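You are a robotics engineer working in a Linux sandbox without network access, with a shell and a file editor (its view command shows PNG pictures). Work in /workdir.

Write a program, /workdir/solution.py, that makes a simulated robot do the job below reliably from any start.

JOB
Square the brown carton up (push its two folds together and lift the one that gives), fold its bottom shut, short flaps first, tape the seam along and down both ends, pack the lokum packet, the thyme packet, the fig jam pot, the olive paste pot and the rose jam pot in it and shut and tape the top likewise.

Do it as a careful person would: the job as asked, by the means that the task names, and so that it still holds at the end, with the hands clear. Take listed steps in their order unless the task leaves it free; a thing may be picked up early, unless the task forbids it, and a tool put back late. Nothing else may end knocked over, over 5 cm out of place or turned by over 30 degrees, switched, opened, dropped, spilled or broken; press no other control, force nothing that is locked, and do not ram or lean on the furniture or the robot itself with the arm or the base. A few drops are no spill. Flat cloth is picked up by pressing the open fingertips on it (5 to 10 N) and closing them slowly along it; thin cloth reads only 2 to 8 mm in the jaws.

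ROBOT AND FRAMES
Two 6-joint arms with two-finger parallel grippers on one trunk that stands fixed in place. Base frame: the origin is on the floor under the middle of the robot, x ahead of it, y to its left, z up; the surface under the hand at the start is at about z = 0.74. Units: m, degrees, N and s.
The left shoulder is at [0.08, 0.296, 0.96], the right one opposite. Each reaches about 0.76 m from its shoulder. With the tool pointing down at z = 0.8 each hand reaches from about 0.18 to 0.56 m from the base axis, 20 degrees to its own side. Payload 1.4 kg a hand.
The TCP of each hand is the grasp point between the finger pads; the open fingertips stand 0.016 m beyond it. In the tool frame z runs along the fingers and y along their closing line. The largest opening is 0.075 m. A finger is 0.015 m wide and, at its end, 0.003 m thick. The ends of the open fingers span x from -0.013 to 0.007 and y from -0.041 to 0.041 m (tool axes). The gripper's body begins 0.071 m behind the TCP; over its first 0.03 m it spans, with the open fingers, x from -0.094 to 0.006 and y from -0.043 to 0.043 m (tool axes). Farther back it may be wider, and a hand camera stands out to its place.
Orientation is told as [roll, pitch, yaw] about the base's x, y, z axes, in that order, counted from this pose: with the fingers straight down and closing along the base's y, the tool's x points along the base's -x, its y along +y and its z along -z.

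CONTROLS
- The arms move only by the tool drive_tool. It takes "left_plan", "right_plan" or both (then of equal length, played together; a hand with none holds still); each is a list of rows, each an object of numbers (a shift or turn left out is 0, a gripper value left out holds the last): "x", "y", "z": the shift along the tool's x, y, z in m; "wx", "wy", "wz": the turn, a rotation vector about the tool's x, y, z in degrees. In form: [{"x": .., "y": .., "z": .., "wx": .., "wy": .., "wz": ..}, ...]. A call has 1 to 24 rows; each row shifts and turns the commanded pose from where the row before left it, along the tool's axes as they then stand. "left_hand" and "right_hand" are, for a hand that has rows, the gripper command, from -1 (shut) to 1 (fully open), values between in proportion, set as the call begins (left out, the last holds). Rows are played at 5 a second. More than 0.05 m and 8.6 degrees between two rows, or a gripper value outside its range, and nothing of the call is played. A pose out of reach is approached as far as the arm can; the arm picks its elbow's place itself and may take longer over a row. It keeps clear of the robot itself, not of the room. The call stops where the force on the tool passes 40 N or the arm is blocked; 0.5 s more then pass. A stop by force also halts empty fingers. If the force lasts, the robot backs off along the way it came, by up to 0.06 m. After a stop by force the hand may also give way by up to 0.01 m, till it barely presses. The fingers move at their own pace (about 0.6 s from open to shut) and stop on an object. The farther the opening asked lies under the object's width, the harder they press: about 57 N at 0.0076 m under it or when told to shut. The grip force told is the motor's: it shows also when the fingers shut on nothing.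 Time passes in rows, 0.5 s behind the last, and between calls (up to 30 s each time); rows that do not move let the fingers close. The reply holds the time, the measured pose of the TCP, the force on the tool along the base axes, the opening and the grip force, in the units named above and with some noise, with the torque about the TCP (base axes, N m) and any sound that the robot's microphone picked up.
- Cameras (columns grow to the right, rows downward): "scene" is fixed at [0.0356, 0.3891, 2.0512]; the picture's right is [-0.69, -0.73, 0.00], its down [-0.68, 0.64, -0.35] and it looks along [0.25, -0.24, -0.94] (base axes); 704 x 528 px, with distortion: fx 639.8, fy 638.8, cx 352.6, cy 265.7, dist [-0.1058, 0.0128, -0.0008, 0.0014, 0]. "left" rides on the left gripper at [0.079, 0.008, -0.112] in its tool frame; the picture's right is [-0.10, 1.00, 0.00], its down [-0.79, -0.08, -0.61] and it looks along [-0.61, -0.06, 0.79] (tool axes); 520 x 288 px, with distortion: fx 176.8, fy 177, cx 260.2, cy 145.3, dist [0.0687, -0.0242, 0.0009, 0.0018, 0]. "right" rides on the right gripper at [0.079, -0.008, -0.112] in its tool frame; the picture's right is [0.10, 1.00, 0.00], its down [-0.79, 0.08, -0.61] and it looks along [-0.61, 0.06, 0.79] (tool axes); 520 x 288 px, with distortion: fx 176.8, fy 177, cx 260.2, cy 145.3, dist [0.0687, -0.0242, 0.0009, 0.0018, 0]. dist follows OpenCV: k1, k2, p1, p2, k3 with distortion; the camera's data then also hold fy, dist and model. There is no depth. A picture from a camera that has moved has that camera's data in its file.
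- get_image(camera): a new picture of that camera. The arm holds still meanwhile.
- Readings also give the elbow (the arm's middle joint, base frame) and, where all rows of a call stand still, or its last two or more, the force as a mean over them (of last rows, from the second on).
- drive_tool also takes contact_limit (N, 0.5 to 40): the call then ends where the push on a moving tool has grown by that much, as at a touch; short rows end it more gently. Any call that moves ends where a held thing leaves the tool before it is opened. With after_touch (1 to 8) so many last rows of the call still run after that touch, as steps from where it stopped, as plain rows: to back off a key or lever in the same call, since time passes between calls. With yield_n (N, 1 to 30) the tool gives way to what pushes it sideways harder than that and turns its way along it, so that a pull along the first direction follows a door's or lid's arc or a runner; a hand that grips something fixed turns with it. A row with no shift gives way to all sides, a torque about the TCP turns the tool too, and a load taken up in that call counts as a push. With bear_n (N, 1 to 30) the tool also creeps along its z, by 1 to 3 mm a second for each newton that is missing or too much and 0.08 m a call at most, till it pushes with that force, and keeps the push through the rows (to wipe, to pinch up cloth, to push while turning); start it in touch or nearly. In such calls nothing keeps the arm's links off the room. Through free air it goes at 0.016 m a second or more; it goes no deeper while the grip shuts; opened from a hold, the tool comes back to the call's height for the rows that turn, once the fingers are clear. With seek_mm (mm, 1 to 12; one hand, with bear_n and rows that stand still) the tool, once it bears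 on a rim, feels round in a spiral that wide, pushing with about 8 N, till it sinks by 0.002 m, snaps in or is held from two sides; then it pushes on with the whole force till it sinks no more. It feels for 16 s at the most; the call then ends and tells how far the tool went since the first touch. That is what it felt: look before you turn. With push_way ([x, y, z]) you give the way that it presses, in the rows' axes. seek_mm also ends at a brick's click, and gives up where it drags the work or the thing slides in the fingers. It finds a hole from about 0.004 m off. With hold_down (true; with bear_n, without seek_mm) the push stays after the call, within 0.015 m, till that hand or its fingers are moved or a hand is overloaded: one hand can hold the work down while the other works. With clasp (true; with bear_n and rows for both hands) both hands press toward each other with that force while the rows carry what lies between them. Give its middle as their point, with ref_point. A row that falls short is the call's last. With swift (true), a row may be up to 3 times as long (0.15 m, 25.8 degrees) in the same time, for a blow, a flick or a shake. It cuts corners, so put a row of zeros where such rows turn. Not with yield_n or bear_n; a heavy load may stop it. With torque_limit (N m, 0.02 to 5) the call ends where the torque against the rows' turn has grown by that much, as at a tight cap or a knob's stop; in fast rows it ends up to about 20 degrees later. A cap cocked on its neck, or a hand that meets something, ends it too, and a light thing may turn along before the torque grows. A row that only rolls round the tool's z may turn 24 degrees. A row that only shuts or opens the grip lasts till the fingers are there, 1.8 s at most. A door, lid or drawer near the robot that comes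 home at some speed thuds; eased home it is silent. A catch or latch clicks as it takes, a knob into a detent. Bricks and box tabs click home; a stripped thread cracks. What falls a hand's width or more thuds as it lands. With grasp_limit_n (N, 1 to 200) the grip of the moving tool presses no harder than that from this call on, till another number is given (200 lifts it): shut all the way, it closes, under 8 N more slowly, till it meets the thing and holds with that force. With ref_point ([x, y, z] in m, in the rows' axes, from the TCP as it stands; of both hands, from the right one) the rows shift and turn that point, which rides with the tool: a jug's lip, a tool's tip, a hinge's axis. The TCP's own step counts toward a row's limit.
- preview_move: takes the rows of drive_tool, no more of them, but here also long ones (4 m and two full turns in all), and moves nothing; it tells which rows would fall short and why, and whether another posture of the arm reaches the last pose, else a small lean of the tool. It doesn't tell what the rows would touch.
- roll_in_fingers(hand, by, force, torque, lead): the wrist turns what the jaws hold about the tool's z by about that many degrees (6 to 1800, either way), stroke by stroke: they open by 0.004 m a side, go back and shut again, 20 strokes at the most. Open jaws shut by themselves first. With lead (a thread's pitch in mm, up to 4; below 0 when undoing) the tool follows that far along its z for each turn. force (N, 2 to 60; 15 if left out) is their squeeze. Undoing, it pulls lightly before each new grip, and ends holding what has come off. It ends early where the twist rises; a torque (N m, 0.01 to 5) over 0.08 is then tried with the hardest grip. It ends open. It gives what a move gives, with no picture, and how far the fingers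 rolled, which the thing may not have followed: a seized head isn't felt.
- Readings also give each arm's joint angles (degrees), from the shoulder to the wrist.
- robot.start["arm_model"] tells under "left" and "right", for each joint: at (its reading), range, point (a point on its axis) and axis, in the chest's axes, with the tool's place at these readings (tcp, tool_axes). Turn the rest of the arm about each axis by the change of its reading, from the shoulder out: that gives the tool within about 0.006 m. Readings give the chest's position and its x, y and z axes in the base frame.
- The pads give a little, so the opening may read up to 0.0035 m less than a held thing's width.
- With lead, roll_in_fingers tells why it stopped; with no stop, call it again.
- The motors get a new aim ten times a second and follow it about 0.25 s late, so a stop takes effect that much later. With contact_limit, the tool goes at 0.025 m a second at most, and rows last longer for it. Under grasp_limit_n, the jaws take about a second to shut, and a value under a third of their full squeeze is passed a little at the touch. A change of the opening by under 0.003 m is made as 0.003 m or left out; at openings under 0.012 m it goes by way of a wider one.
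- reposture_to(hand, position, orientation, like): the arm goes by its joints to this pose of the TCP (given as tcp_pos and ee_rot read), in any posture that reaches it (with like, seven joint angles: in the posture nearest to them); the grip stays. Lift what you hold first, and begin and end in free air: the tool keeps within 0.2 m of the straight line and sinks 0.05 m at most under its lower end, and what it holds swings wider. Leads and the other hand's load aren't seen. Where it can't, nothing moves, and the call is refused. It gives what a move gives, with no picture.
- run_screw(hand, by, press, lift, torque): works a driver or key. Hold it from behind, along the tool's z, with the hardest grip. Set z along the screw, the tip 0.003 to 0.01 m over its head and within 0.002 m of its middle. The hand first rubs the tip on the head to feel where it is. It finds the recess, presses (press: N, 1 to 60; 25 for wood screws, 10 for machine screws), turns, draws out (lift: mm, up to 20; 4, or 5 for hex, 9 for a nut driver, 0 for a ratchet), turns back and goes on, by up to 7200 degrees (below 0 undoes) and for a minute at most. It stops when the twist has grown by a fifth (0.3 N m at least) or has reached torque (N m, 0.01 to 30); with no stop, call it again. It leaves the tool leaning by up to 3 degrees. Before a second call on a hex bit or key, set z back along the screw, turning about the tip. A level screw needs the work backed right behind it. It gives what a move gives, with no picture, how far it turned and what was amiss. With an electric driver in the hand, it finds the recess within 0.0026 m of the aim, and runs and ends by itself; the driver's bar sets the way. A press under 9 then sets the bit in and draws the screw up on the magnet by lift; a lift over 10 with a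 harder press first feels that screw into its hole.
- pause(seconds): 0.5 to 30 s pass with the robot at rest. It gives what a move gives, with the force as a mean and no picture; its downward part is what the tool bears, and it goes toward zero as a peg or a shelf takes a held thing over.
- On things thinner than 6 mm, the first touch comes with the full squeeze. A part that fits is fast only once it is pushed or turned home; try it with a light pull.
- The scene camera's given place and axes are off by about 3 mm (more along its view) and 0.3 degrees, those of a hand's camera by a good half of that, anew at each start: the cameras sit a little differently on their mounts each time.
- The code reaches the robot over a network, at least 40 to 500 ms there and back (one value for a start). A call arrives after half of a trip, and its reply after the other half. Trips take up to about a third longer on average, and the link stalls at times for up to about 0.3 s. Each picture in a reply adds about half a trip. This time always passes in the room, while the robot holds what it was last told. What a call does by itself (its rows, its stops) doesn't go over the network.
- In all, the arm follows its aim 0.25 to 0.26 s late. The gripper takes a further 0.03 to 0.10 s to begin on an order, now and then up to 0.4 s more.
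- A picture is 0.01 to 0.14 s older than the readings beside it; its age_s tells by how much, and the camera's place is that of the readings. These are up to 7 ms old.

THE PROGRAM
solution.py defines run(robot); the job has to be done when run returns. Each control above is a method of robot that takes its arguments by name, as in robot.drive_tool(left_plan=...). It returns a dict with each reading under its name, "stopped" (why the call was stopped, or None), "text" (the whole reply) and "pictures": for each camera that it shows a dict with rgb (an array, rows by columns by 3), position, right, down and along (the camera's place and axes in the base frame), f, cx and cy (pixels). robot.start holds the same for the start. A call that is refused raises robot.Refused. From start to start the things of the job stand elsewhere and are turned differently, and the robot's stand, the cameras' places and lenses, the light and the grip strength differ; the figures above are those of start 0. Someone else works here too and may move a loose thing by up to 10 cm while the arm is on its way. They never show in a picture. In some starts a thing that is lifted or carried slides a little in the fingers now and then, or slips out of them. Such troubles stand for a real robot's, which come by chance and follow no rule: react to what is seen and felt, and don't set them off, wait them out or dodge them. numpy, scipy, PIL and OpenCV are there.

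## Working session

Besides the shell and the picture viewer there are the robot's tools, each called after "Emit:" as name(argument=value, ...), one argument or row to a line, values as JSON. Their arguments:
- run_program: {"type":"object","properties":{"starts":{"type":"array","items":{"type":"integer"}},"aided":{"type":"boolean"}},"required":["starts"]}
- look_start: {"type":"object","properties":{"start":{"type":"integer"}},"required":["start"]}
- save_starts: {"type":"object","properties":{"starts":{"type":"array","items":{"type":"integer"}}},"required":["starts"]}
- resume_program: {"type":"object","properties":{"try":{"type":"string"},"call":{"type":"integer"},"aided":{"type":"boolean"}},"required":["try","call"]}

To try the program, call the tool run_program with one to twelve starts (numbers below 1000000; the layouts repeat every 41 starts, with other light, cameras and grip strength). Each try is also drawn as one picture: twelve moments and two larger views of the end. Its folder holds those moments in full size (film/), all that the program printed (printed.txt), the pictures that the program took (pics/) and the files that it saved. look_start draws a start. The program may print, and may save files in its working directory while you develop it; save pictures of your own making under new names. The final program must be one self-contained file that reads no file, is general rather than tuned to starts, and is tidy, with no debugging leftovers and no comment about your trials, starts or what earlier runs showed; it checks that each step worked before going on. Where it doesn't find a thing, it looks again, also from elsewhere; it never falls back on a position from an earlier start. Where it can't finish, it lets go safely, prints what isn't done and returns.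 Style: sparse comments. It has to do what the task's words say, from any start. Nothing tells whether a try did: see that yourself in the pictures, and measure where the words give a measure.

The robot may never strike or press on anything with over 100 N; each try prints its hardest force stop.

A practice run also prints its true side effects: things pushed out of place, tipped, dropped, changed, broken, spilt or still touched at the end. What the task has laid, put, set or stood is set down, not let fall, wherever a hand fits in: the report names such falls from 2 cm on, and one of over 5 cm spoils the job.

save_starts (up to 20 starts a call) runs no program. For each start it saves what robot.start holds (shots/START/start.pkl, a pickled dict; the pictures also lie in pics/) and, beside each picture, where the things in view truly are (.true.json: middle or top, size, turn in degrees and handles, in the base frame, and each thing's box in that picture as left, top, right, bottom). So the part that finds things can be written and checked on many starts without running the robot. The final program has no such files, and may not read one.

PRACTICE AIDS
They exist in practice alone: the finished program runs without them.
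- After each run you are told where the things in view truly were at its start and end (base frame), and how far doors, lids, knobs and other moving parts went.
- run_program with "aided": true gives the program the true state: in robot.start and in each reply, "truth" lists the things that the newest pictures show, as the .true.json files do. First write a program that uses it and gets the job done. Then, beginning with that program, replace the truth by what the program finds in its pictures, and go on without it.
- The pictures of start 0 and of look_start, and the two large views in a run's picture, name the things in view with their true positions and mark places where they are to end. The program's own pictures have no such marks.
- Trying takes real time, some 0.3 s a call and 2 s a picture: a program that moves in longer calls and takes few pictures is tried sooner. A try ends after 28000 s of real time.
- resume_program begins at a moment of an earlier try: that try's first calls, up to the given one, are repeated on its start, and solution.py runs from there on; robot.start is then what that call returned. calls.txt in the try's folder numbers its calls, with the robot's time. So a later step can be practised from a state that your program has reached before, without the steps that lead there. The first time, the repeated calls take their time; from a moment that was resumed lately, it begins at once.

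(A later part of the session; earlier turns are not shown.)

```bash
cd /workdir; cat carton.py plan.py work.py harness.py dry.py
```

```text
from core import *

# ---------------------------------------------------------------- the carton

LONG, WIDE, HIGH_WALL, CARD, FLAP, SLOT = 0.2, 0.14, 0.102, 0.0035, 0.071, 0.003
WALLS = ('front', 'right', 'back', 'left')
ENDS = {'bottom': -1, 'top': 1}


class Carton:
    """Its axes: x along the front wall, y from bottom to top, z from the front wall to the back wall."""

    def __init__(self, pose, angle=2.0, flaps=None):
        self.pose, self.angle = pose, angle
        self.flaps = dict(flaps or {(wall, end): 0.0 for wall in WALLS for end in ENDS})

    def plates(self):
        """Each wall and flap as a pose (z inward) and half sizes."""
        slant = V(cosd(self.angle), 0, sind(self.angle))
        corner = -(LONG * X + WIDE * slant) / 2
        out = {}
        for wall, way, length in zip(WALLS, (X, slant, -X, -slant), (LONG, WIDE, LONG, WIDE)):
            R = np.column_stack([way, Y, np.cross(way, Y)])
            middle = Pose(corner + way * length / 2 - R[:, 2] * CARD / 2, R)
            half = HIGH_WALL / 2 - (0.004 if length == WIDE else 0)
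            out[wall] = (self.pose @ middle, V(length / 2, half, CARD / 2))
            for end, s in ENDS.items():
                hinge = middle @ Pose((0, s * half, 0), rx(s * self.flaps[wall, end]))
                out[wall, end] = (self.pose @ hinge @ Pose((0, s * FLAP / 2, 0)), V(length / 2 - SLOT, FLAP / 2, CARD / 2))
            corner = corner + way * length
        return out
from carton import *

# ---------------------------------------------------------------- keeping clear

TRUNK = [(Pose((0.04, 0, 0.875)), V(0.12, 0.42, 0.018)), (Pose((-0.04, 0, 1.2)), V(0.04, 0.04, 0.35))]
TOP = (Pose((0.7, 0, TABLE - 0.5)), V(0.56, 1, 0.5))
FINGER = np.array([[-0.003, 0.002, 0.009, 0.008], [-0.008, 0.004, -0.008, 0.014], [-0.014, 0.007, -0.028, 0.02],
                   [-0.008, 0.014, -0.058, 0.018], [-0.04, 0.013, -0.052, 0.02], [-0.072, 0.013, -0.064, 0.02]])
PALM = np.array([[-0.015, 0.025, -0.085, 0.022], [-0.015, -0.025, -0.085, 0.022], [-0.072, 0.025, -0.085, 0.022],
                 [-0.072, -0.025, -0.085, 0.022], [-0.044, 0, -0.115, 0.036], [-0.044, 0, -0.1664, 0.04],
                 [0.085, 0, -0.118, 0.022], [0.035, 0, -0.115, 0.018]])
LINKS = np.array([[1 - t, t, 0, 0] for t in (0.33, 0.67, 1)] + [[0, 1 - t, t, 0] for t in (0.2, 0.4, 0.6, 0.8, 1)]
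                 + [[0, 0, 0.5, 0.5]])
FINGERTIPS = [0, 1, 6, 7]


def hand_balls(width):
    finger = FINGER + V(0, width / 2, 0, 0)
    return np.vstack([finger, finger * V(1, -1, 1, 1), PALM])


def placed(pose, balls):
    return np.column_stack([pose @ balls[:, :3], balls[:, 3]])


def arm_balls(arm, q, balls):
    pose, points, spins = chain(arm.hand, q)
    links = np.column_stack([LINKS @ points[1:5], np.full(len(LINKS), 0.043)])
    motor = np.append(points[4] + 0.055 * SIDE[arm.hand] * spins[4], 0.036)
    return placed(arm.base, np.vstack([placed(pose, balls), links, motor]))


def box_balls(pose, half, size=0.035):
    counts = np.ceil(half / size).astype(int)
    grid = np.meshgrid(*[((np.arange(n) + 0.5) / n * 2 - 1) * h for n, h in zip(counts, half)])
    centres = pose @ np.column_stack([part.ravel() for part in grid])
    return np.column_stack([centres, np.full(len(centres), 0.85 * np.linalg.norm(half / counts))])


class Space:
    def __init__(self, boxes, balls=None):
        self.p = np.array([pose.p for pose, _ in boxes])
        self.R = np.array([pose.R for pose, _ in boxes])
        self.half = np.array([half for _, half in boxes])
        self.balls = balls

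    def clearance(self, balls):
        """For each ball, its distance to the nearest thing."""
        over = np.abs(np.einsum('nbi,bij->nbj', balls[:, None, :3] - self.p, self.R)) - self.half
        gap = (np.linalg.norm(np.maximum(over, 0), axis=2) + np.minimum(over.max(2), 0)).min(1)
        if self.balls is not None:
            apart = np.linalg.norm(balls[:, None, :3] - self.balls[:, :3], axis=2) - self.balls[:, 3]
            gap = np.minimum(gap, apart.min(1))
        return gap - balls[:, 3]


def find_way(arm, start, goal, space, balls, margin=0.02):
    """Joint angles to pass through between two postures."""
    weight = V(1, 1, 0.8, 0.5, 0.5, 0.3)
    ends = [space.clearance(arm_balls(arm, q, balls)) for q in (start, goal)]

    def span(a, b):
        return np.linalg.norm((a - b) * weight)

    def clear(q):
        need = margin
        for end, gap in zip((start, goal), ends):
            need = np.minimum(need, gap - 0.003 + 0.001 * span(q, end))
        return (space.clearance(arm_balls(arm, q, balls)) >= need).all()

    def free(a, b):
        steps = np.linspace(a, b, int(span(a, b) / 2.5) + 2)
        return all(clear(q) for q in np.vstack([steps[2::4], steps[::4], steps[1::2]]))

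    if free(start, goal):
        return [goal]
    rng = np.random.default_rng(0)
    low, high = LOW + 6 + V(0, 0, 34, 0, 0, 0), HIGH - 6
    trees = [[[start]], [[goal]]]
    for attempt in range(1500):
        mine, other = trees[attempt % 2], trees[1 - attempt % 2]
        aim = np.clip(start + rng.random() * (goal - start) + rng.normal(0, 10 + attempt / 30, 6) / weight, low, high)
        base = min(mine, key=lambda way: span(way[-1], aim))
        q = base[-1] + (aim - base[-1]) * min(1, 25 / span(base[-1], aim))
        if not clear(q) or not free(base[-1], q):
            continue
        mine.append(base + [q])
        meet = min(other, key=lambda way: span(way[-1], q))
        if free(q, meet[-1]):
            way = mine[-1] + meet[::-1]
            way = way[::-1] if attempt % 2 else way
            short = []
            while len(way) > 1:
                way = way[next(k for k in range(len(way) - 1, 0, -1) if k == 1 or free(way[0], way[k])):]
                short.append(way[0])
            return short
    raise Trouble(f'the {arm.hand} arm finds no free way')
from room import *

# ---------------------------------------------------------------- moving about and looking round

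NOTHING = np.zeros((0, 4))


def pose_of(aim):
    return aim.pose if isinstance(aim, Aim) else aim


def lookouts(hand, mount):
    """Postures to look from, with their cameras' places and axes."""
    rng, found = np.random.default_rng(1), []
    while len(found) < 2500:
        R = leaning(rng.uniform(-180, 180), rng.uniform(0, 75)) @ rz(rng.uniform(-180, 180))
        pose = Pose(rng.uniform((0.2, -0.2, 0.8), (0.62, 0.65, 1.1)) * V(1, SIDE[hand], 1), R)
        q, room = solve(hand, pose)
        if room > 12 and q[2] > 45:
            found.append((q, (pose @ mount).p, (pose @ mount).R))
    return [np.array(column) for column in zip(*found)]


def in_sight(places, frames, points):
    """The share of the points that each hand camera shows past its own fingers."""
    x, y, z = np.einsum('cpi,cij->jcp', points - places[:, None], frames)
    return ((z > 0.08) & (abs(x) < 1.25 * z) & (y > -0.72 * z) & (y < np.where(abs(x) < 0.55 * z, -0.1, 0.65) * z)).mean(1)


class Worker:
    def __init__(self, robot):
        self.robot, self.rig = robot, Rig(robot)
        self.arms, self.left, self.right = self.rig.arms, self.rig.left, self.rig.right
        self.eyes = Eyes(self.rig)
        self.lookouts = {hand: lookouts(hand, self.eyes.mounts[hand]) for hand in SIDE}
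        self.held = {hand: NOTHING for hand in SIDE}
        self.things = {'unknown': [(Pose((0.6, 0, TABLE)), V(0.46, 0.9, 0.07)), (Pose((0.83, -0.15, TABLE)), V(0.3, 0.5, 0.3))]}
        self.carton = None

    def space(self, hand=None, skip=()):
        """What the hand has to keep clear of; without a hand, the room alone."""
        boxes = TRUNK + [TOP] + [box for name, boxes in self.things.items() if name not in skip for box in boxes]
        if self.carton and 'carton' not in skip:
            boxes += self.carton.plates().values()
        others = [self.balls(other, self.arms[other].aim.pose) for other in SIDE if hand not in (other, None)]
        return Space(boxes, *others)

    def balls(self, hand, pose, width=None):
        arm = self.arms[hand]
        return arm_balls(arm, arm.solve(pose), np.vstack([hand_balls(arm.width if width is None else width), self.held[hand]]))

    def margin(self, hand, aims, width, space):
        """The least of the degrees to the joints' limits and the millimetres to the room, fingertips aside."""
        arm, poses = self.arms[hand], [pose_of(aim) for aim in aims]
        room = min(arm.room(pose) for pose in poses)
        if room < 0:
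            return room - 100
        return min(room, min(1000 * np.delete(space.clearance(self.balls(hand, pose, width)), FINGERTIPS).min() + 4 for pose in poses))

    def choose(self, hand, options, aims, width=0, space=None, cost=lambda option: 0, ample=14):
        """The option whose aims the arm reaches best."""
        space, best = space or self.space(skip=['carton']), (-np.inf, None, None)
        for option in sorted(options, key=cost):
            if ample - cost(option) <= best[0]:
                break
            margin = self.margin(hand, aims(option), width, space)
            best = max(best, (min(margin, ample) - cost(option), margin, option), key=lambda entry: entry[0])
        if best[1] < 0:
            raise Trouble(f'the {hand} hand cannot get there')
        return best[2]

    def travel(self, hand, goal, width=None, skip=(), margin=0.02):
        arm = self.arms[hand]
        balls = np.vstack([hand_balls(max(arm.width, width or 0)), self.held[hand]])
        grip = {} if width is None else {hand: width / 0.0375 - 1}
        for _ in range(2):
            way = find_way(arm, arm.solve(arm.aim.pose), arm.solve(pose_of(goal)), self.space(hand, skip), balls, margin)
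            if self.rig.move(**{hand: [arm.forward(q) for q in way]}, joints=True, speed=0.22, spin=40, grip=grip):
                return
        raise Trouble(f'the {hand} arm is stopped on its way')

    def watch(self, hand, points, distance=0.33, berth=0.06, unlike=None):
        """Takes the hand to where its camera shows the points and the arm doesn't hide them from above."""
        arm, space = self.arms[hand], self.space(hand)
        joints, places, frames = self.lookouts[hand]
        ways = points.mean(0) - places
        score = (in_sight(places, frames, points) - 3 * abs(np.linalg.norm(ways, axis=1) - distance) + 0.4 * np.minimum(-ways[:, 2] / distance, 0.7)
                 - 0.002 * np.abs(joints - arm.joints).max(1) + 1.5 * np.minimum(SIDE[hand] * -ways[:, 1], 0.1))
        if unlike is not None:
            score += 3 * np.minimum(np.linalg.norm(places - unlike, axis=1), 0.2)
        rays = points - self.eyes.scene.p
        rays /= np.linalg.norm(rays, axis=1, keepdims=True)
        best = (-np.inf, None)
        for k in np.argsort(-score):
            if score[k] < best[0]:
                break
            balls = arm_balls(arm, joints[k], hand_balls(0))
            if space.clearance(balls).min() > berth:
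                hidden = np.linalg.norm(np.cross((balls[:, :3] - self.eyes.scene.p)[:, None], rays), axis=2) < balls[:, 3:] + 0.01
                best = max(best, (score[k] - hidden.any(0).mean(), k))
        self.travel(hand, arm.forward(joints[best[1]]), 0)

    def views(self, *cameras):
        return [self.eyes.view(camera) for camera in cameras or ('scene', 'left', 'right')]

    def park(self, hand):
        self.travel(hand, Pose((0.24, 0.55 * SIDE[hand], 1.0), leaning(55 * SIDE[hand], 15)), 0 if not len(self.held[hand]) else None, margin=0.03)

    def tour(self, hand, marks, count=12):
        """Views of the marks from postures as unlike as can be."""
        arm, space = self.arms[hand], self.space(hand)
        joints, places, frames = self.lookouts[hand]
        share = [in_sight(places, frames, points) for points in marks]
        good = np.flatnonzero((share[0] >= 0.5) & (np.linalg.norm(places - marks[0].mean(0), axis=1) < 0.6))
        good = [k for k in good if space.clearance(arm_balls(arm, joints[k], hand_balls(0))).min() > 0.05]
        chosen, apart = [], np.full(len(good), 200.0)
        for _ in range(count):
            chosen.append(good[np.argmax(apart * (1 + share[0][good] + share[1][good]))])
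            apart = np.minimum(apart, np.linalg.norm((joints[good] - joints[chosen[-1]]) * V(1, 1, 1, 1, 1, 0.6), axis=1))
        views = []
        while chosen:
            chosen.sort(key=lambda k: -np.abs(joints[k] - arm.joints).max())
            self.travel(hand, arm.forward(joints[chosen.pop()]), 0, margin=0.035)
            views += self.views(hand)
        self.park(hand)
        return views

    def survey(self):
        """Finds the arms' errors and the things on the table."""
        for hand in SIDE:
            self.park(hand)
        views = self.views()
        self.eyes.learn_wood(views)
        leaflet = find_leaflet(views[:1], find_table(views[:1])[0])
        if leaflet is not None:
            self.things['unknown'][1:] = leaflet_boxes(leaflet)
        board = on_table(*(V(0.66, -0.15, 0) if leaflet is None else leaflet))
        marks = [board @ np.array([[x, y, 1.8 * x] for x in (0.02, 0.11) for y in (-0.15, 0, 0.15)]),
                 board @ np.array([[x, y, 0] for x in (-0.3, -0.12) for y in (-0.15, 0.15)])]
        for hand in SIDE:
            views += self.tour(hand, marks)
        self.eyes.learn_wood(views)
        matches = match_features(views)
        self.eyes.calibrate(views, matches, (0.1, 0.07, 0.05, 0.03, 0.02, 0.015, 0.01, 0.007))
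        self.eyes.calibrate(views, matches, (0.012, 0.009, 0.006, 0.005, 0.004, 0.004), find_flat(views))
        for arm in self.arms.values():
            arm.rebase()
        return views
import pickle, glob, time, traceback, re, os
from steps import *
np.set_printoptions(precision=3,suppress=True,linewidth=200)
class Tap:
    """counts calls, logs stops and sounds, keeps the truth"""
    def __init__(s,r): s.r=r; s.n=0; s.start=r.start; s.Refused=r.Refused; s.truth={}; s.t=0; s.note(r.start)
    def note(s,out):
        s.t=out.get('time',s.t)
        for t in out.get('truth',[]): s.truth[t['name']]=dict(t,n=s.n)
    def __getattr__(s,k):
        if k.startswith('__'): raise AttributeError(k)
        f=getattr(s.r,k)
        def g(**a):
            try: out=f(**a)
            except s.Refused as e: log('REFUSED',k,str(e)[:200]); raise
            s.n+=1; s.note(out)
            if out.get('stopped'): log('  STOP',out['stopped'][:130])
            ex=[l for l in out.get('text','').split('\n') if l and not l.startswith(('time','left_','right_','chest','left joints','right joints','truth','stopped','stops so','picture','scene','left:','right:'))]
            if ex and k!='get_image': log('  TXT',' | '.join(ex)[:200])
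            return out
        return g
TAP=[None]
def log(*a):
    with open('log.txt','a') as f: print(f'#{TAP[0].n}',*a,file=f)
def mm(v): return np.round(np.asarray(v)*1000).astype(int).tolist()
def xyw(x): return None if x is None else '(%.0f %.0f %.1f)'%tuple(np.asarray(x)*V(1000,1000,1))
SHOTS=[]
_view=Eyes.view
def view(self,camera,picture=None):
    v=_view(self,camera,picture); tap=TAP[0]
    if tap:
        v.n=tap.n; SHOTS.append(dict(n=tap.n,camera=camera,pose=v.pose,joints=v.joints,wood=dict(self.wood),f=v.f,centre=v.centre,lens=v.lens,
            balls=np.vstack([arm_balls(a,a.joints,hand_balls(a.width)) for a in self.rig.arms.values()]),truth={k:t for k,t in tap.truth.items() if t['n']==tap.n}))
    return v
Eyes.view=view
def load_views(run,ns=None):
    d=sorted(glob.glob(f'/workdir/runs/{run}*'))[-1]; out=[]
    for s in pickle.load(open(d+'/shots.pkl','rb')):
        if ns is not None and s['n'] not in ns: continue
        rgb=cv2.imread(f"{d}/pics/{s['n']:03d}_{s['camera']}.png")[...,::-1].copy()
        v=View(s['camera'],dict(rgb=rgb,f=s['f'][0],fy=s['f'][1],cx=s['centre'][0],cy=s['centre'][1],dist=s['lens']),s['pose'],s['balls'],s['wood']); v.joints,v.n,v.truth=s['joints'],s['n'],s['truth']; out.append(v)
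    return out
def checkpoint(job,name):
    tap=job.robot; job.robot=job.rig.robot=None; reply,job.rig.reply=job.rig.reply,None; lk,job.lookouts=job.lookouts,None
    pickle.dump((job,tap.n,tap.truth),open(f'state_{name}.pkl','wb')); job.robot=job.rig.robot=tap; job.rig.reply=reply; job.lookouts=lk
    log(f'== {name} t={tap.t:.0f} cpu={time.process_time():.0f} real={time.time()-T0:.0f}')
def restore(run,name):
    return pickle.load(open(sorted(glob.glob(f'/workdir/runs/{run}*'))[-1]+f'/state_{name}.pkl','rb'))
T0=time.time()
def begin(robot,cls,resume=None):
    tap=TAP[0]=Tap(robot)
    if not resume: return cls(tap)
    job,tap.n,tap.truth=restore(*resume); job.__class__=cls; job.robot=job.rig.robot=tap; job.rig.reply=robot.start
    job.lookouts={hand:lookouts(hand,job.eyes.mounts[hand]) for hand in SIDE}
    return job
def finish(): pickle.dump(SHOTS,open('shots.pkl','wb'))
def guarded(f):
    try: f()
    except Exception as e: log('EXC',traceback.format_exc()[-900:]); print('EXC',repr(e)[:100])
    finish()
import sys,os; sys.path.insert(0,'/workdir')
import harness
from harness import *
class Fake:
    dry=True
    class Refused(Exception): pass
    def __init__(s,st=34):
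        import dev; s.start=dev.load(st); s.t=0; s.start['truth']=list(dev.truth(st).values())
        s.cmd={h:Pose(s.start[h+'_tcp_pos'],Rotation.from_euler('xyz',s.start[h+'_ee_rot'],degrees=True).as_matrix()@DOWN) for h in SIDE}; s.w={h:.075 for h in SIDE}; s.feel={h:0 for h in SIDE}
    def rep(s):
        r={'stopped':None,'text':'','pictures':{},'time':s.t}
        for h in SIDE:
            q,m=solve(h,s.cmd[h])
            r[h+'_tcp_pos']=s.cmd[h].p; r[h+'_ee_rot']=Rotation.from_matrix(s.cmd[h].R@DOWN).as_euler('xyz',degrees=True)
            r[h+'_joint angles']=list(np.insert(q,2,0)); r[h+'_gripper_width']=s.w[h]; r[h+'_ft_force']=[0,0,0]
        return r
    def drive_tool(s,**a):
        for h in SIDE:
            lo=99
            for r in a.get(h+'_plan',[]):
                s.cmd[h]=s.cmd[h]@Pose([r.get(k,0) for k in 'xyz'],turn([r.get('w'+k,0) for k in 'xyz'])); lo=min(lo,solve(h,s.cmd[h])[1])
            if lo<1.5: log('   TIGHT',h,round(lo,1),solve(h,s.cmd[h])[0].round(0))
            if h+'_hand' in a: s.w[h]=(a[h+'_hand']+1)*.0375
        s.t+=.7+.2*len(a.get('left_plan') or a.get('right_plan'))
        return s.rep()
    def reposture_to(s,**a): return s.rep()
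    def pause(s,seconds): s.t+=seconds; return s.rep()
    def get_image(s,camera): return {'stopped':None,'text':'','pictures':{camera:s.start['pictures'][camera]}}
if __name__=='__main__':
    os.makedirs('/tmp/dry',exist_ok=True); os.chdir('/tmp/dry'); open('log.txt','w')
    import runpy; f=Fake(int(sys.argv[1])); runpy.run_path('/workdir/solution.py')['run'](f); print('dry time',f.t); print(open('log.txt').read()[-3000:])
```

```bash
cd /workdir; cat sight.py eyes.py room.py
```

```text
from plan import *

# ---------------------------------------------------------------- pictures

CORNERS = np.array([[a, b, c] for a in (-1, 1) for b in (-1, 1) for c in (-1, 1)], float)


def tones(rgb):
    """Brightness, redness and yellowness."""
    r, g, b = np.moveaxis(np.log(rgb + np.float32(3)), -1, 0)
    return np.stack([(r + g + b) / 3, r - b, g - (r + b) / 2], -1)


def over(x, level, soft):
    return np.clip(0.5 + (x - level) / (2 * soft), 0, 1)


def under(x, level, soft):
    return 1 - over(x, level, soft)


def card_colour(light, red, yellow):
    doubt = np.maximum(over(red, 0.4, 0.1), under(light, -1.1, 0.2))
    return 0.5 * doubt + (1 - doubt) * over(red, -0.2, 0.06) * over(yellow, 0.035, 0.025) * under(yellow, 0.22, 0.04)


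# Each takes brightness, redness and yellowness, counted from those of the table.
COLOURS = {
    'card': card_colour,
    'wood': lambda light, red, yellow: over(red, -0.3, 0.06) * under(red, 0.22, 0.06) * under(abs(yellow), 0.04, 0.02),
    'pale': lambda light, red, yellow: over(light, 0.3, 0.15) * under(red, -0.2, 0.06) * under(abs(yellow - 0.04), 0.08, 0.03),
    'white': lambda light, red, yellow: over(light, 0.66, 0.12) * under(red, -0.35, 0.05) * under(abs(yellow - 0.015), 0.04, 0.02),
    'purple': lambda light, red, yellow: under(yellow, -0.22, 0.12) * under(red, -0.25, 0.15),
    'yellow': lambda light, red, yellow: over(yellow - 0.3 * red, 0.15, 0.04) * over(red, 0.1, 0.2),
    'green': lambda light, red, yellow: over(yellow, 0.17, 0.08) * under(red - yellow, -0.5, 0.1),
    'amber': lambda light, red, yellow: over(yellow, 0.11, 0.04) * under(yellow - 0.3 * red, 0.15, 0.03) * over(red, 0.02, 0.1),
    'pink': lambda light, red, yellow: under(yellow, -0.12, 0.06) * over(red, -0.2, 0.1),
    'red': lambda light, red, yellow: under(yellow, -0.18, 0.1) * over(red, 0.1, 0.15),
    'orange': lambda light, red, yellow: over(red, 0.25, 0.1) * over(yellow, -0.12, 0.1),
}


def lookup(image, uv, outside=0):
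    flat = np.float32(uv).reshape(-1, uv.shape[-2], 2)
    out = cv2.remap(image, flat, None, cv2.INTER_LINEAR, borderValue=[outside] * 4)
    return out.reshape(uv.shape[:-1] + image.shape[2:])


class View:
    """A picture with its camera's true pose; `free` is 0 where the robot hides the room."""

    def __init__(self, camera, picture, pose, balls, wood):
        self.camera, self.pose, self.rgb, self.wood = camera, pose, picture['rgb'], wood
        self.f = V(picture['f'], picture.get('fy', picture['f']))
        self.centre = V(picture['cx'], picture['cy'])
        self.lens = np.array(picture.get('dist', np.zeros(5)), float)
        self.matrix = np.array([[self.f[0], 0, self.centre[0]], [0, self.f[1], self.centre[1]], [0, 0, 1]])
        self.tone = tones(cv2.GaussianBlur(self.rgb.astype(np.float32), (0, 0), 0.7))
        robot = np.zeros(self.rgb.shape[:2], np.uint8)
        for ball in balls:
            ray = ball[:3] - pose.p
            if np.linalg.norm(ray) > 1.5 * ball[3] + 0.012 and ray @ pose.R[:, 2] > 0.02:
                across = axes(ray, x=V(0.36, 0.48, 0.8))[:, :2] * (1.15 * ball[3] + 0.006 + 0.012 * np.linalg.norm(ray))
                rim = self.project(ball[:3] + np.array([across @ V(cosd(a), sind(a)) for a in range(0, 360, 30)]), True)
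                cv2.fillConvexPoly(robot, np.int32(rim), 1)
        grey = ndi.binary_opening(cv2.GaussianBlur(self.tone[..., 1], (0, 0), 1) < 0.3) | (self.tone[..., 0] < 2.6)
        self.free = np.float32(~ndi.binary_dilation((robot > 0) & grey, iterations=3))
        self.free[[0, 1, -2, -1]] = self.free[:, [0, 1, -2, -1]] = 0
        self.kept = {}

    def project(self, points, clamp=False):
        local = (points - self.pose.p) @ self.pose.R
        xy = local[..., :2] / np.maximum(local[..., 2:], 1e-3)
        r2 = (xy ** 2).sum(-1, keepdims=True)
        k1, k2, p1, p2, k3 = self.lens
        near = np.minimum(r2, 3.0)
        bent = xy * (1 + near * (k1 + near * (k2 + near * k3)))
        bent = bent + (r2 < 3) * (2 * xy * (xy @ V(p2, p1))[..., None] + near * V(p2, p1))
        uv = np.clip(bent * self.f + self.centre, -4000, 4000)
        return uv if clamp else np.where(local[..., 2:] > 0.02, uv, -99)

    def rays(self, uv):
        flat = cv2.undistortPointsIter(np.float64(uv).reshape(-1, 1, 2), self.matrix, self.lens, None, None, (3, 30, 1e-9))
        local = np.column_stack([flat.reshape(-1, 2), np.ones(len(flat))])
        return local / np.linalg.norm(local, axis=1, keepdims=True)

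    def vote(self, kind):
        """From -1 to 1: whether each pixel has the colour of that kind of thing."""
        if kind not in self.kept:
            tone = self.tone - self.wood[self.camera]
            if kind in ('card', 'wood'):
                tone[..., 2] = cv2.GaussianBlur(tone[..., 2], (0, 0), 1.2)
            self.kept[kind] = np.float32(COLOURS[kind](*np.moveaxis(tone, -1, 0)) * 2 - 1) * self.free
        return self.kept[kind]

    def slopes(self):
        if 'slopes' not in self.kept:
            grain = V(0.02, 0.025, 0.02) + V(0.3, 0.6, 0.6) * np.exp(-self.tone[..., :1])
            self.kept['slopes'] = [np.float32(cv2.Sobel(self.tone, -1, *d, scale=1 / 8) / grain) for d in ((1, 0), (0, 1))]
        return self.kept['slopes']

    def contrast(self, uv, normal, offsets):
        """How strong an edge of that normal is, at each offset from each place: 0 to 1."""
        along = normal[:, ::-1] * V(-1, 1)
        grid = (uv[:, None, None] + offsets[:, None, None] * normal[:, None, None]
                + np.linspace(-3.5, 3.5, 5)[:, None] * along[:, None, None]).reshape(len(uv), -1, 2)
        across, down = (lookup(s, grid).reshape(len(uv), -1, 5, 3).mean(2) for s in self.slopes())
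        power = ((across * normal[:, :1, None] + down * normal[:, 1:, None]) ** 2).sum(-1)
        aside = ((across * along[:, :1, None] + down * along[:, 1:, None]) ** 2).sum(-1)
        free = lookup(self.free, uv[:, None] + offsets[:, None] * normal[:, None])
        return np.sqrt(power) * free * power / (power + 3 * aside + 1e-6)


# ---------------------------------------------------------------- fitting models of boxes to edges

class Boxes:
    def __init__(self, boxes):
        boxes = list(boxes)
        self.p = np.array([pose.p for pose, _ in boxes])
        self.R = np.array([pose.R for pose, _ in boxes])
        self.half = np.array([half for _, half in boxes])

    def place(self, index, local):
        return self.p[index] + np.einsum('nij,nj->ni', self.R[index], local * self.half[index])

    def corners(self):
        return self.p[:, None] + np.einsum('bij,bcj->bci', self.R, CORNERS * self.half[:, None])

    def hide(self, eye, points):
        start = np.einsum('bi,bij->bj', eye - self.p, self.R)
        way = np.einsum('ni,bij->nbj', points - eye, self.R) + 1e-12
        reach = np.abs((self.half - 0.0003) / way)
        enter, leave = (-start / way - reach).max(2), (-start / way + reach).min(2)
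        return ((enter < leave) & (enter < 0.998) & (leave > 0)).any(1)

    def outline(self, view, step=0.009):
        """Points on the boxes' contours that the view shows: box, place in it, and the edge's axis."""
        facing = np.einsum('bi,bij->bj', view.pose.p - self.p, self.R) / self.half
        found = []
        for b, half in enumerate(self.half):
            for axis in np.flatnonzero(half > step / 2):
                i, j = (axis + 1) % 3, (axis + 2) % 3
                count = int(2 * half[axis] / step)
                for s, t in ((-1, -1), (-1, 1), (1, -1), (1, 1)):
                    if (s * facing[b, i] > 1) != (t * facing[b, j] > 1):
                        part = np.empty((count, 5))
                        part[:, [i, j, 3, 4]] = s, t, b, axis
                        part[:, axis] = (2 * np.arange(count) + 1) / count - 1
                        found.append(part)
        found = np.vstack(found)
        index, local, axis = found[:, 3].astype(int), found[:, :3], found[:, 4].astype(int)
        points = self.place(index, local)
        uv = view.project(points)
        along = view.project(points + 0.002 * self.R[index, :, axis]) - uv
        size = np.linalg.norm(along, axis=1)
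        keep = (lookup(view.free, uv[None])[0] > 0.99) & (size > 0.2) & (size < 20)
        keep[keep] = ~self.hide(view.pose.p, points[keep])
        return index[keep], local[keep], uv[keep], along[keep, ::-1] * V(-1, 1) / size[keep, None]


def edge_terms(view, model, blur):
    """Contour points, how each one's shift shows in the picture, how far off an edge is seen, and the trust in that."""
    index, local, uv, normal = model.outline(view)
    if len(uv) < 5:
        return None
    pixels = max(0.8, blur * view.f[0] / np.linalg.norm(model.p.mean(0) - view.pose.p))
    offsets = np.arange(-2.5 * pixels - 1.5, 2.5 * pixels + 1.6, 0.5)
    strength = view.contrast(uv, normal, offsets)
    before, here, after = strength[:, :-2], strength[:, 1:-1], strength[:, 2:]
    peak = (here > before) & (here >= after)
    place = offsets[1:-1] + 0.25 * (before - after) / np.minimum(before + after - 2 * here, -1e-6) * peak
    weight = peak * here ** 2.5 / (here ** 2 + 1) * np.exp(-0.5 * (place / pixels) ** 2)
    total = weight.sum(1)
    trust = total / (total + 0.3)
    scale = np.sqrt(trust) / (2 * pixels)
    points = model.place(index, local)
    slope = np.column_stack([((view.project(points + 1e-4 * e) - uv) * normal).sum(1) / 1e-4 for e in np.eye(3)])
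    return index, local, slope * scale[:, None], (weight * place).sum(1) / (total + 1e-9) * scale, trust


def fit_edges(views, build, x, spread, blurs=(0.005, 0.004, 0.003, 0.002, 0.0015, 0.001, 0.001)):
    """Refines the parameters x of the boxes build(x). Also gives the share of their edges that was found."""
    prior, x = np.array(x, float), np.array(x, float)
    for blur in blurs:
        model = Boxes(build(x))
        nudged = [Boxes(build(x + 0.01 * step)) for step in np.diag(spread)]
        H, pull, trusts = np.eye(len(x)), (prior - x) / spread, []
        for index, local, slope, offset, trust in filter(None, (edge_terms(view, model, blur) for view in views)):
            points = model.place(index, local)
            J = 100 * np.column_stack([((other.place(index, local) - points) * slope).sum(1) for other in nudged])
            H, pull, trusts = H + J.T @ J, pull + J.T @ offset, trusts + list(trust)
        x += spread * np.linalg.solve(H, pull) * (1.4 if blur > 0.001 else 1)
    return x, np.mean(trusts or [0])


# ---------------------------------------------------------------- fitting coloured shapes

def ring(centre, radius, *heights):
    a = np.arange(0, 360, 20)
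    return np.vstack([np.column_stack([radius * cosd(a), radius * sind(a), 0 * a + z]) for z in heights]) + centre


def overlap(views, parts):
    """The votes inside the parts' outlines, and the pixels seen there. A part is a colour and its convex lumps."""
    votes = seen = 0
    for view in views:
        for kind, lumps in parts:
            hulls = [uv for uv in map(view.project, lumps) if (uv != -99).all()]
            if not hulls:
                continue
            low = np.int32(np.maximum(np.vstack(hulls).min(0), 0))
            high = np.int32(np.minimum(np.vstack(hulls).max(0) + 2, view.free.shape[::-1]))
            if (high > low).all():
                mask = np.zeros((high - low)[::-1], np.uint8)
                for uv in hulls:
                    cv2.fillConvexPoly(mask, cv2.convexHull(np.int32(16 * (uv - low))), 1, shift=4)
                window = np.s_[low[1]:high[1], low[0]:high[0]]
                votes += cv2.sumElems(view.vote(kind)[window] * mask)[0]
                seen += cv2.sumElems(view.free[window] * mask)[0]
    return votes, seen


def climb(score, x, step, halvings=4):
    x, step = np.array(x, float), np.array(step, float)
    best = score(x)
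    for _ in range(halvings + 1):
        for _ in range(15):
            before = best
            for move in np.vstack([np.diag(step), -np.diag(step)]):
                while (new := score(x + move)) > best:
                    x, best = x + move, new
            if best == before:
                break
        step = step / 2
    return x, best


CELL = 0.004
GRID = np.stack(np.meshgrid(np.arange(0.05, 1.05, CELL), np.arange(-0.95, 0.85, CELL), [0.0], indexing='ij'), -1)[:, :, 0]


def chart(views, kind, height):
    """The votes for a colour over the table, as seen at that height."""
    points = GRID + (TABLE + height) * Z
    votes, weights = 0, 1e-4
    for view in views:
        uv, way = view.project(points), view.pose.p - points
        far = np.linalg.norm(way, axis=-1)
        weight = (np.maximum(way[..., 2], 0) / far) ** 2 * np.minimum(view.f[0] / far / 500, 1) ** 2
        votes, weights = votes + weight * lookup(view.vote(kind), uv), weights + weight * lookup(view.free, uv)
    return np.float32(votes / (weights + 0.01))


def search(layers, yaws, allowed=1):
    """Where flat patterns fit their charts best. A layer is a chart and a function from x, y to weights."""
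    x, y = np.meshgrid(*[np.arange(-62, 63) * CELL] * 2, indexing='ij')
    best = (-np.inf,)
    for yaw in yaws:
        total = 0
        for votes, pattern in layers:
            kernel = np.float32(pattern(x * cosd(yaw) + y * sind(yaw), y * cosd(yaw) - x * sind(yaw)))
            total = total + cv2.filter2D(votes, -1, kernel / np.abs(kernel).sum(), borderType=cv2.BORDER_CONSTANT)
        total = np.where(allowed, total / len(layers), -2)
        cell = np.unravel_index(total.argmax(), total.shape)
        best = max(best, (total[cell], *GRID[cell][:2], yaw))
    return V(*best[1:]), best[0]


def patch(x, y, half_x, half_y, rim=0.0):
    """1 inside a rectangle, and as much in all below 0 on a rim round it."""
    inside = (abs(x) < half_x) & (abs(y) < half_y)
    around = (abs(x) < half_x + rim) & (abs(y) < half_y + rim) & ~inside
    return inside / inside.sum() - around / max(around.sum(), 1)


def spot(x, y, radius, rim):
    inside, around = np.hypot(x, y) < radius, abs(np.hypot(x, y) - radius - rim / 2) < rim / 2
    return inside / inside.sum() - around / around.sum()


def on_table(x, y, yaw):
    return Pose((x, y, TABLE), rz(yaw))
from sight import *

# ---------------------------------------------------------------- the cameras, and finding the arms' errors

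SCENE_SPREAD = V(0.3, 0.3, 0.3, 0.003, 0.003, 0.004)


def given_pose(picture):
    R = np.column_stack([picture['right'], picture['down'], picture['along']])
    return Pose(picture['position'], Rotation.from_matrix(R).as_matrix())


class Eyes:
    def __init__(self, rig):
        self.rig = rig
        pictures = rig.robot.start['pictures']
        self.mounts = {hand: arm.said.inv() @ given_pose(pictures[hand]) for hand, arm in rig.arms.items()}
        self.scene, self.scene_errors = given_pose(pictures['scene']), np.zeros(6)
        self.wood = {camera: V(4.1, 0.55, -0.02) for camera in pictures}

    def mount(self, hand):
        errors = self.rig.arms[hand].errors
        return self.mounts[hand] @ Pose(errors[14:], turn(errors[11:14]))

    def place(self, camera, joints):
        if camera == 'scene':
            return self.scene @ Pose(self.scene_errors[3:], turn(self.scene_errors[:3]))
        arm = self.rig.arms[camera]
        return arm.forward(joints + arm.errors[:6]) @ self.mount(camera)

    def view(self, camera, picture=None):
        picture = picture or self.rig.robot.get_image(camera=camera)['pictures'][camera]
        arms = self.rig.arms
        joints = None if camera == 'scene' else arms[camera].joints - arms[camera].errors[:6]
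        balls = np.vstack([arm_balls(arm, arm.joints, hand_balls(arm.width)) for arm in arms.values()])
        view = View(camera, picture, self.place(camera, joints), balls, self.wood)
        view.joints = joints
        return view

    def learn_wood(self, views):
        points = GRID[70:150:2, 100:350:2] + TABLE * Z
        for camera in self.wood:
            tone = np.vstack([lookup(view.tone, view.project(points)).reshape(-1, 3) for view in views if view.camera == camera])
            tone = tone[(abs(tone[:, 1] - 0.55) < 0.17) & (abs(tone[:, 2] + 0.02) < 0.06) & (tone[:, 0] > 3.3)]
            for width in (0.04, 0.03):
                if len(tone) > 50:
                    self.wood[camera] = np.median(tone[abs(tone[:, 2] - self.wood[camera][2]) < width], axis=0)
        for view in views:
            view.kept.clear()

    def set_errors(self, x, views):
        self.rig.left.calibrate(x[:17])
        self.rig.right.calibrate(x[17:34])
        self.scene_errors = x[34:40]
        for view in views:
            view.pose = self.place(view.camera, view.joints)

    def calibrate(self, views, matches, widths, flat=None):
        """Makes the views agree on the room's features and, if given, on the flat carton's edges."""
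        spread = np.r_[ARM_SPREAD, ARM_SPREAD, SCENE_SPREAD, 0.02, 0.02, 5]
        x = np.r_[self.rig.left.errors, self.rig.right.errors, self.scene_errors, np.zeros(3)]
        first, second, rays_a, rays_b = matches
        for width in widths:
            poses, moves = [view.pose for view in views], np.zeros((len(views), 6, len(x)))
            for k, step in enumerate(np.diag(spread)[:40]):
                self.set_errors(x + 0.01 * step, views)
                for n, (view, pose) in enumerate(zip(views, poses)):
                    spin = view.pose.R @ pose.R.T
                    moves[n, :, k] = 100 * np.r_[spin[2, 1], spin[0, 2], spin[1, 0], view.pose.p - pose.p]
            self.set_errors(x, views)
            R, p = np.array([pose.R for pose in poses]), np.array([pose.p for pose in poses])
            a, b = np.einsum('nij,nj->ni', R[first], rays_a), np.einsum('nij,nj->ni', R[second], rays_b)
            t = p[second] - p[first]
            ta, tb, ab = np.cross(t, a), np.cross(t, b), np.cross(a, b)
            size = np.sqrt((ta ** 2 + tb ** 2).sum(1, keepdims=True)) + 1e-9
            miss = (ab * t).sum(1, keepdims=True) / size
            shift = ab - miss / size * (np.cross(a, ta) + np.cross(b, tb))
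            on_a = np.hstack([np.cross(a, -tb - miss / size * np.cross(ta, t)), -shift]) / size
            on_b = np.hstack([np.cross(b, ta - miss / size * np.cross(tb, t)), shift]) / size
            weight = (np.linalg.norm(t, axis=1, keepdims=True) > 0.03) / (1 + (miss / width) ** 2) / max(0.008, width)
            J = [weight * (np.einsum('ni,nik->nk', on_a, moves[first]) + np.einsum('ni,nik->nk', on_b, moves[second]))]
            want = [-(weight * miss)[:, 0]]
            if flat is not None:
                model = Boxes(flat_carton(flat + x[40:]).plates().values())
                for n, view in enumerate(views):
                    if terms := edge_terms(view, model, width / 3):
                        points, slope = model.place(*terms[:2]), terms[2]
                        rows = -np.hstack([np.cross(points - view.pose.p, slope), slope]) @ moves[n]
                        spin = np.radians(np.cross(points - model.p.mean(0), slope)[:, 2])
                        rows[:, 40:] = np.column_stack([slope[:, :2], spin]) * spread[40:]
                        J, want = J + [rows], want + [terms[3]]
            J, want = np.vstack(J), np.concatenate(want)
            x = x + spread * np.linalg.solve(J.T @ J + np.eye(len(x)), J.T @ want - x / spread)
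            self.set_errors(x, views)
        return np.mean(np.abs(miss) < 0.006)


def match_features(views):
    sift = cv2.SIFT_create(contrastThreshold=0.015, enable_precise_upscale=True)
    found, matches = [], []
    for view in views:
        keys, marks = sift.detectAndCompute(cv2.cvtColor(view.rgb, cv2.COLOR_RGB2GRAY), np.uint8(view.free))
        found.append((view.rays([key.pt for key in keys]), np.sqrt(marks / marks.sum(1, keepdims=True))) if len(keys) > 9 else None)
    for i, j in zip(*np.triu_indices(len(views), 1)):
        if found[i] and found[j]:
            likeness = found[i][1] @ found[j][1].T
            best, top = likeness.argmax(1), np.partition(likeness, -2, axis=1)[:, -2:]
            sure = np.flatnonzero((likeness.argmax(0)[best] == np.arange(len(best))) & (1 - top[:, 1] < 0.55 * (1 - top[:, 0])))
            if len(sure) >= 6:
                matches += [(i, j, found[i][0][k], found[j][0][best[k]]) for k in sure]
    return [np.array(column) for column in zip(*matches)]


def flat_carton(x):
    return Carton(on_table(x[0], x[1], x[2]) + (CARD + WIDE * sind(2) / 2) * Z)


def find_flat(views):
    """x, y and yaw of the flat carton, or None."""
    x, score = search([(chart(views, 'card', 0.008), lambda u, v: patch(u, v, 0.17, 0.12, 0.02))], range(0, 180, 5))
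    if score < 0.3:
        return None
    x = climb(lambda x: overlap(views, [('card', [on_table(*x) @ (CORNERS * V(0.17, 0.12, 0.004) + 0.004 * Z)])])[0], x, (0.004, 0.004, 2), 2)[0]

    def slots(x):
        lines = on_table(*x) @ np.array([[[u - 0.03, s * v, 0.01] for s in (-1, 1) for v in np.linspace(0.06, 0.11, 8)]
                                        for u in np.linspace(-0.012, 0.012, 17)])
        depth = [np.nanmean(np.where(lookup(view.free, uv) > 0.99, lookup(view.tone, uv)[..., 0], np.nan), axis=1)
                 for view in views for uv in [view.project(lines)] if (lookup(view.free, uv) > 0.99).mean(1).min() > 0.3]
        return sum(np.median(light) - light.min() for light in depth)

    x = max(x, x + V(0, 0, 180), key=slots)
    return fit_edges(views, lambda x: flat_carton(x).plates().values(), x, V(0.01, 0.01, 3))[0]
from eyes import *

# ---------------------------------------------------------------- the things on the table

TRAY = V(0.135, 0.075, 0.008)
# Colour, half sizes, and whether it is round.
GOODS = {
    'lokum packet': ('purple', V(0.04, 0.023, 0.015), False),
    'thyme packet': ('yellow', V(0.035, 0.022, 0.017), False),
    'fig jam pot': ('amber', V(0.023, 0.023, 0.0215), True),
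    'olive paste pot': ('green', V(0.023, 0.023, 0.0215), True),
    'rose jam pot': ('white', V(0.023, 0.023, 0.0215), True),
}


def find_table(views):
    """The table's front, right and left edge."""
    votes = chart(views, 'wood', 0)
    xs, ys = GRID[:, 0, 0], GRID[0, :, 1]
    front = xs[np.cumsum(votes[:, abs(ys + 0.25) < 0.4].mean(1) + 0.1)[:110].argmin()]
    across = np.cumsum(votes[abs(xs - front - 0.1) < 0.08].mean(0) + 0.2)
    return front, ys[across[ys < -0.3].argmin()], ys[across.argmax()]


def leaflet_face(x):
    return [(on_table(*x) @ Pose(R=ry(-61)) @ Pose((0.152, 0, 0)), V(0.152, 0.212, 0.001))]


def leaflet_boxes(x):
    return [(leaflet_face(x)[0][0], V(0.156, 0.216, 0.005)), (on_table(*x) @ Pose((0.13, 0, 0)), V(0.08, 0.216, 0.09))]


def find_leaflet(views, front):
    def foot(u, v):
        return patch(u - 0.012, v, 0.012, 0.21) - 0.5 * patch(u + 0.012, v, 0.012, 0.21) - 0.5 * patch(u - 0.004, abs(v) - 0.23, 0.008, 0.016)

    x, score = search([(chart(views, 'pale', 0), foot)], range(-36, 37, 4), abs(GRID[..., 0] - front - 0.42) < 0.2)
    x = climb(lambda x: overlap(views, [('pale', Boxes(leaflet_face(x)).corners())])[0], x, (0.004, 0.008, 2), 1)[0]
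    return fit_edges(views, leaflet_face, x, V(0.01, 0.02, 3))[0] if score > 0.3 else None


def gun_parts(pose):
    return [('red', [pose @ (CORNERS * V(0.064, 0.011, 0.015) + V(-0.086, -0.023, 0))]),
            ('orange', [pose @ ring(V(0.037, 0.003, 0), 0.053, -0.024, 0.024)]),
            ('red', [pose @ ring(V(0.037, 0.003, 0), 0.036, 0.025)])]


def lying_gun(x):
    return on_table(*x) + 0.029 * Z


def find_gun(views):
    red, orange = chart(views, 'red', 0.045), chart(views, 'orange', 0.045)
    x, score = search([(red, lambda u, v: patch(u + 0.086, v + 0.023, 0.06, 0.011, 0.012)),
                       (orange, lambda u, v: spot(u - 0.037, v - 0.003, 0.053, 0.016))], range(0, 360, 6))
    if score < 0.25:
        return None
    return climb(lambda x: overlap(views, gun_parts(lying_gun(x)))[0], x, (0.004, 0.004, 2))[0]


def good_part(name, pose):
    colour, half, is_round = GOODS[name]
    return [(colour, [pose @ (ring(V(0, 0, 0), half[0], half[2] - 0.01, half[2]) if is_round else CORNERS * half)])]


def standing_good(name, x, foot=0.004):
    return on_table(*x) + (foot + GOODS[name][1][2]) * Z


def find_good(views, name, allowed):
    colour, half, is_round = GOODS[name]
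    votes = chart(views, colour, 0.002 + 2 * half[2])
    if is_round:
        x, score = search([(votes, lambda u, v: spot(u, v, half[0], 0.012))], [0], allowed)
    else:
        x, score = search([(ndi.grey_closing(votes, 7), lambda u, v: patch(u, v, *half[:2], 0.016))], range(0, 180, 10), allowed)
    if score < 0.2:
        return None
    return climb(lambda x: overlap(views, good_part(name, standing_good(name, x)))[0], x, (0.003, 0.003, 4 * (not is_round)), 3)[0]


def near(point, radius):
    return np.linalg.norm(GRID[..., :2] - point[:2], axis=-1) < radius


def find_tray(views, allowed):
    x, score = search([(-chart(views, 'wood', 0.01), lambda u, v: patch(u, v, *TRAY[:2], 0.02))], range(0, 180, 4), allowed)
    return x if score > 0.4 else None
```

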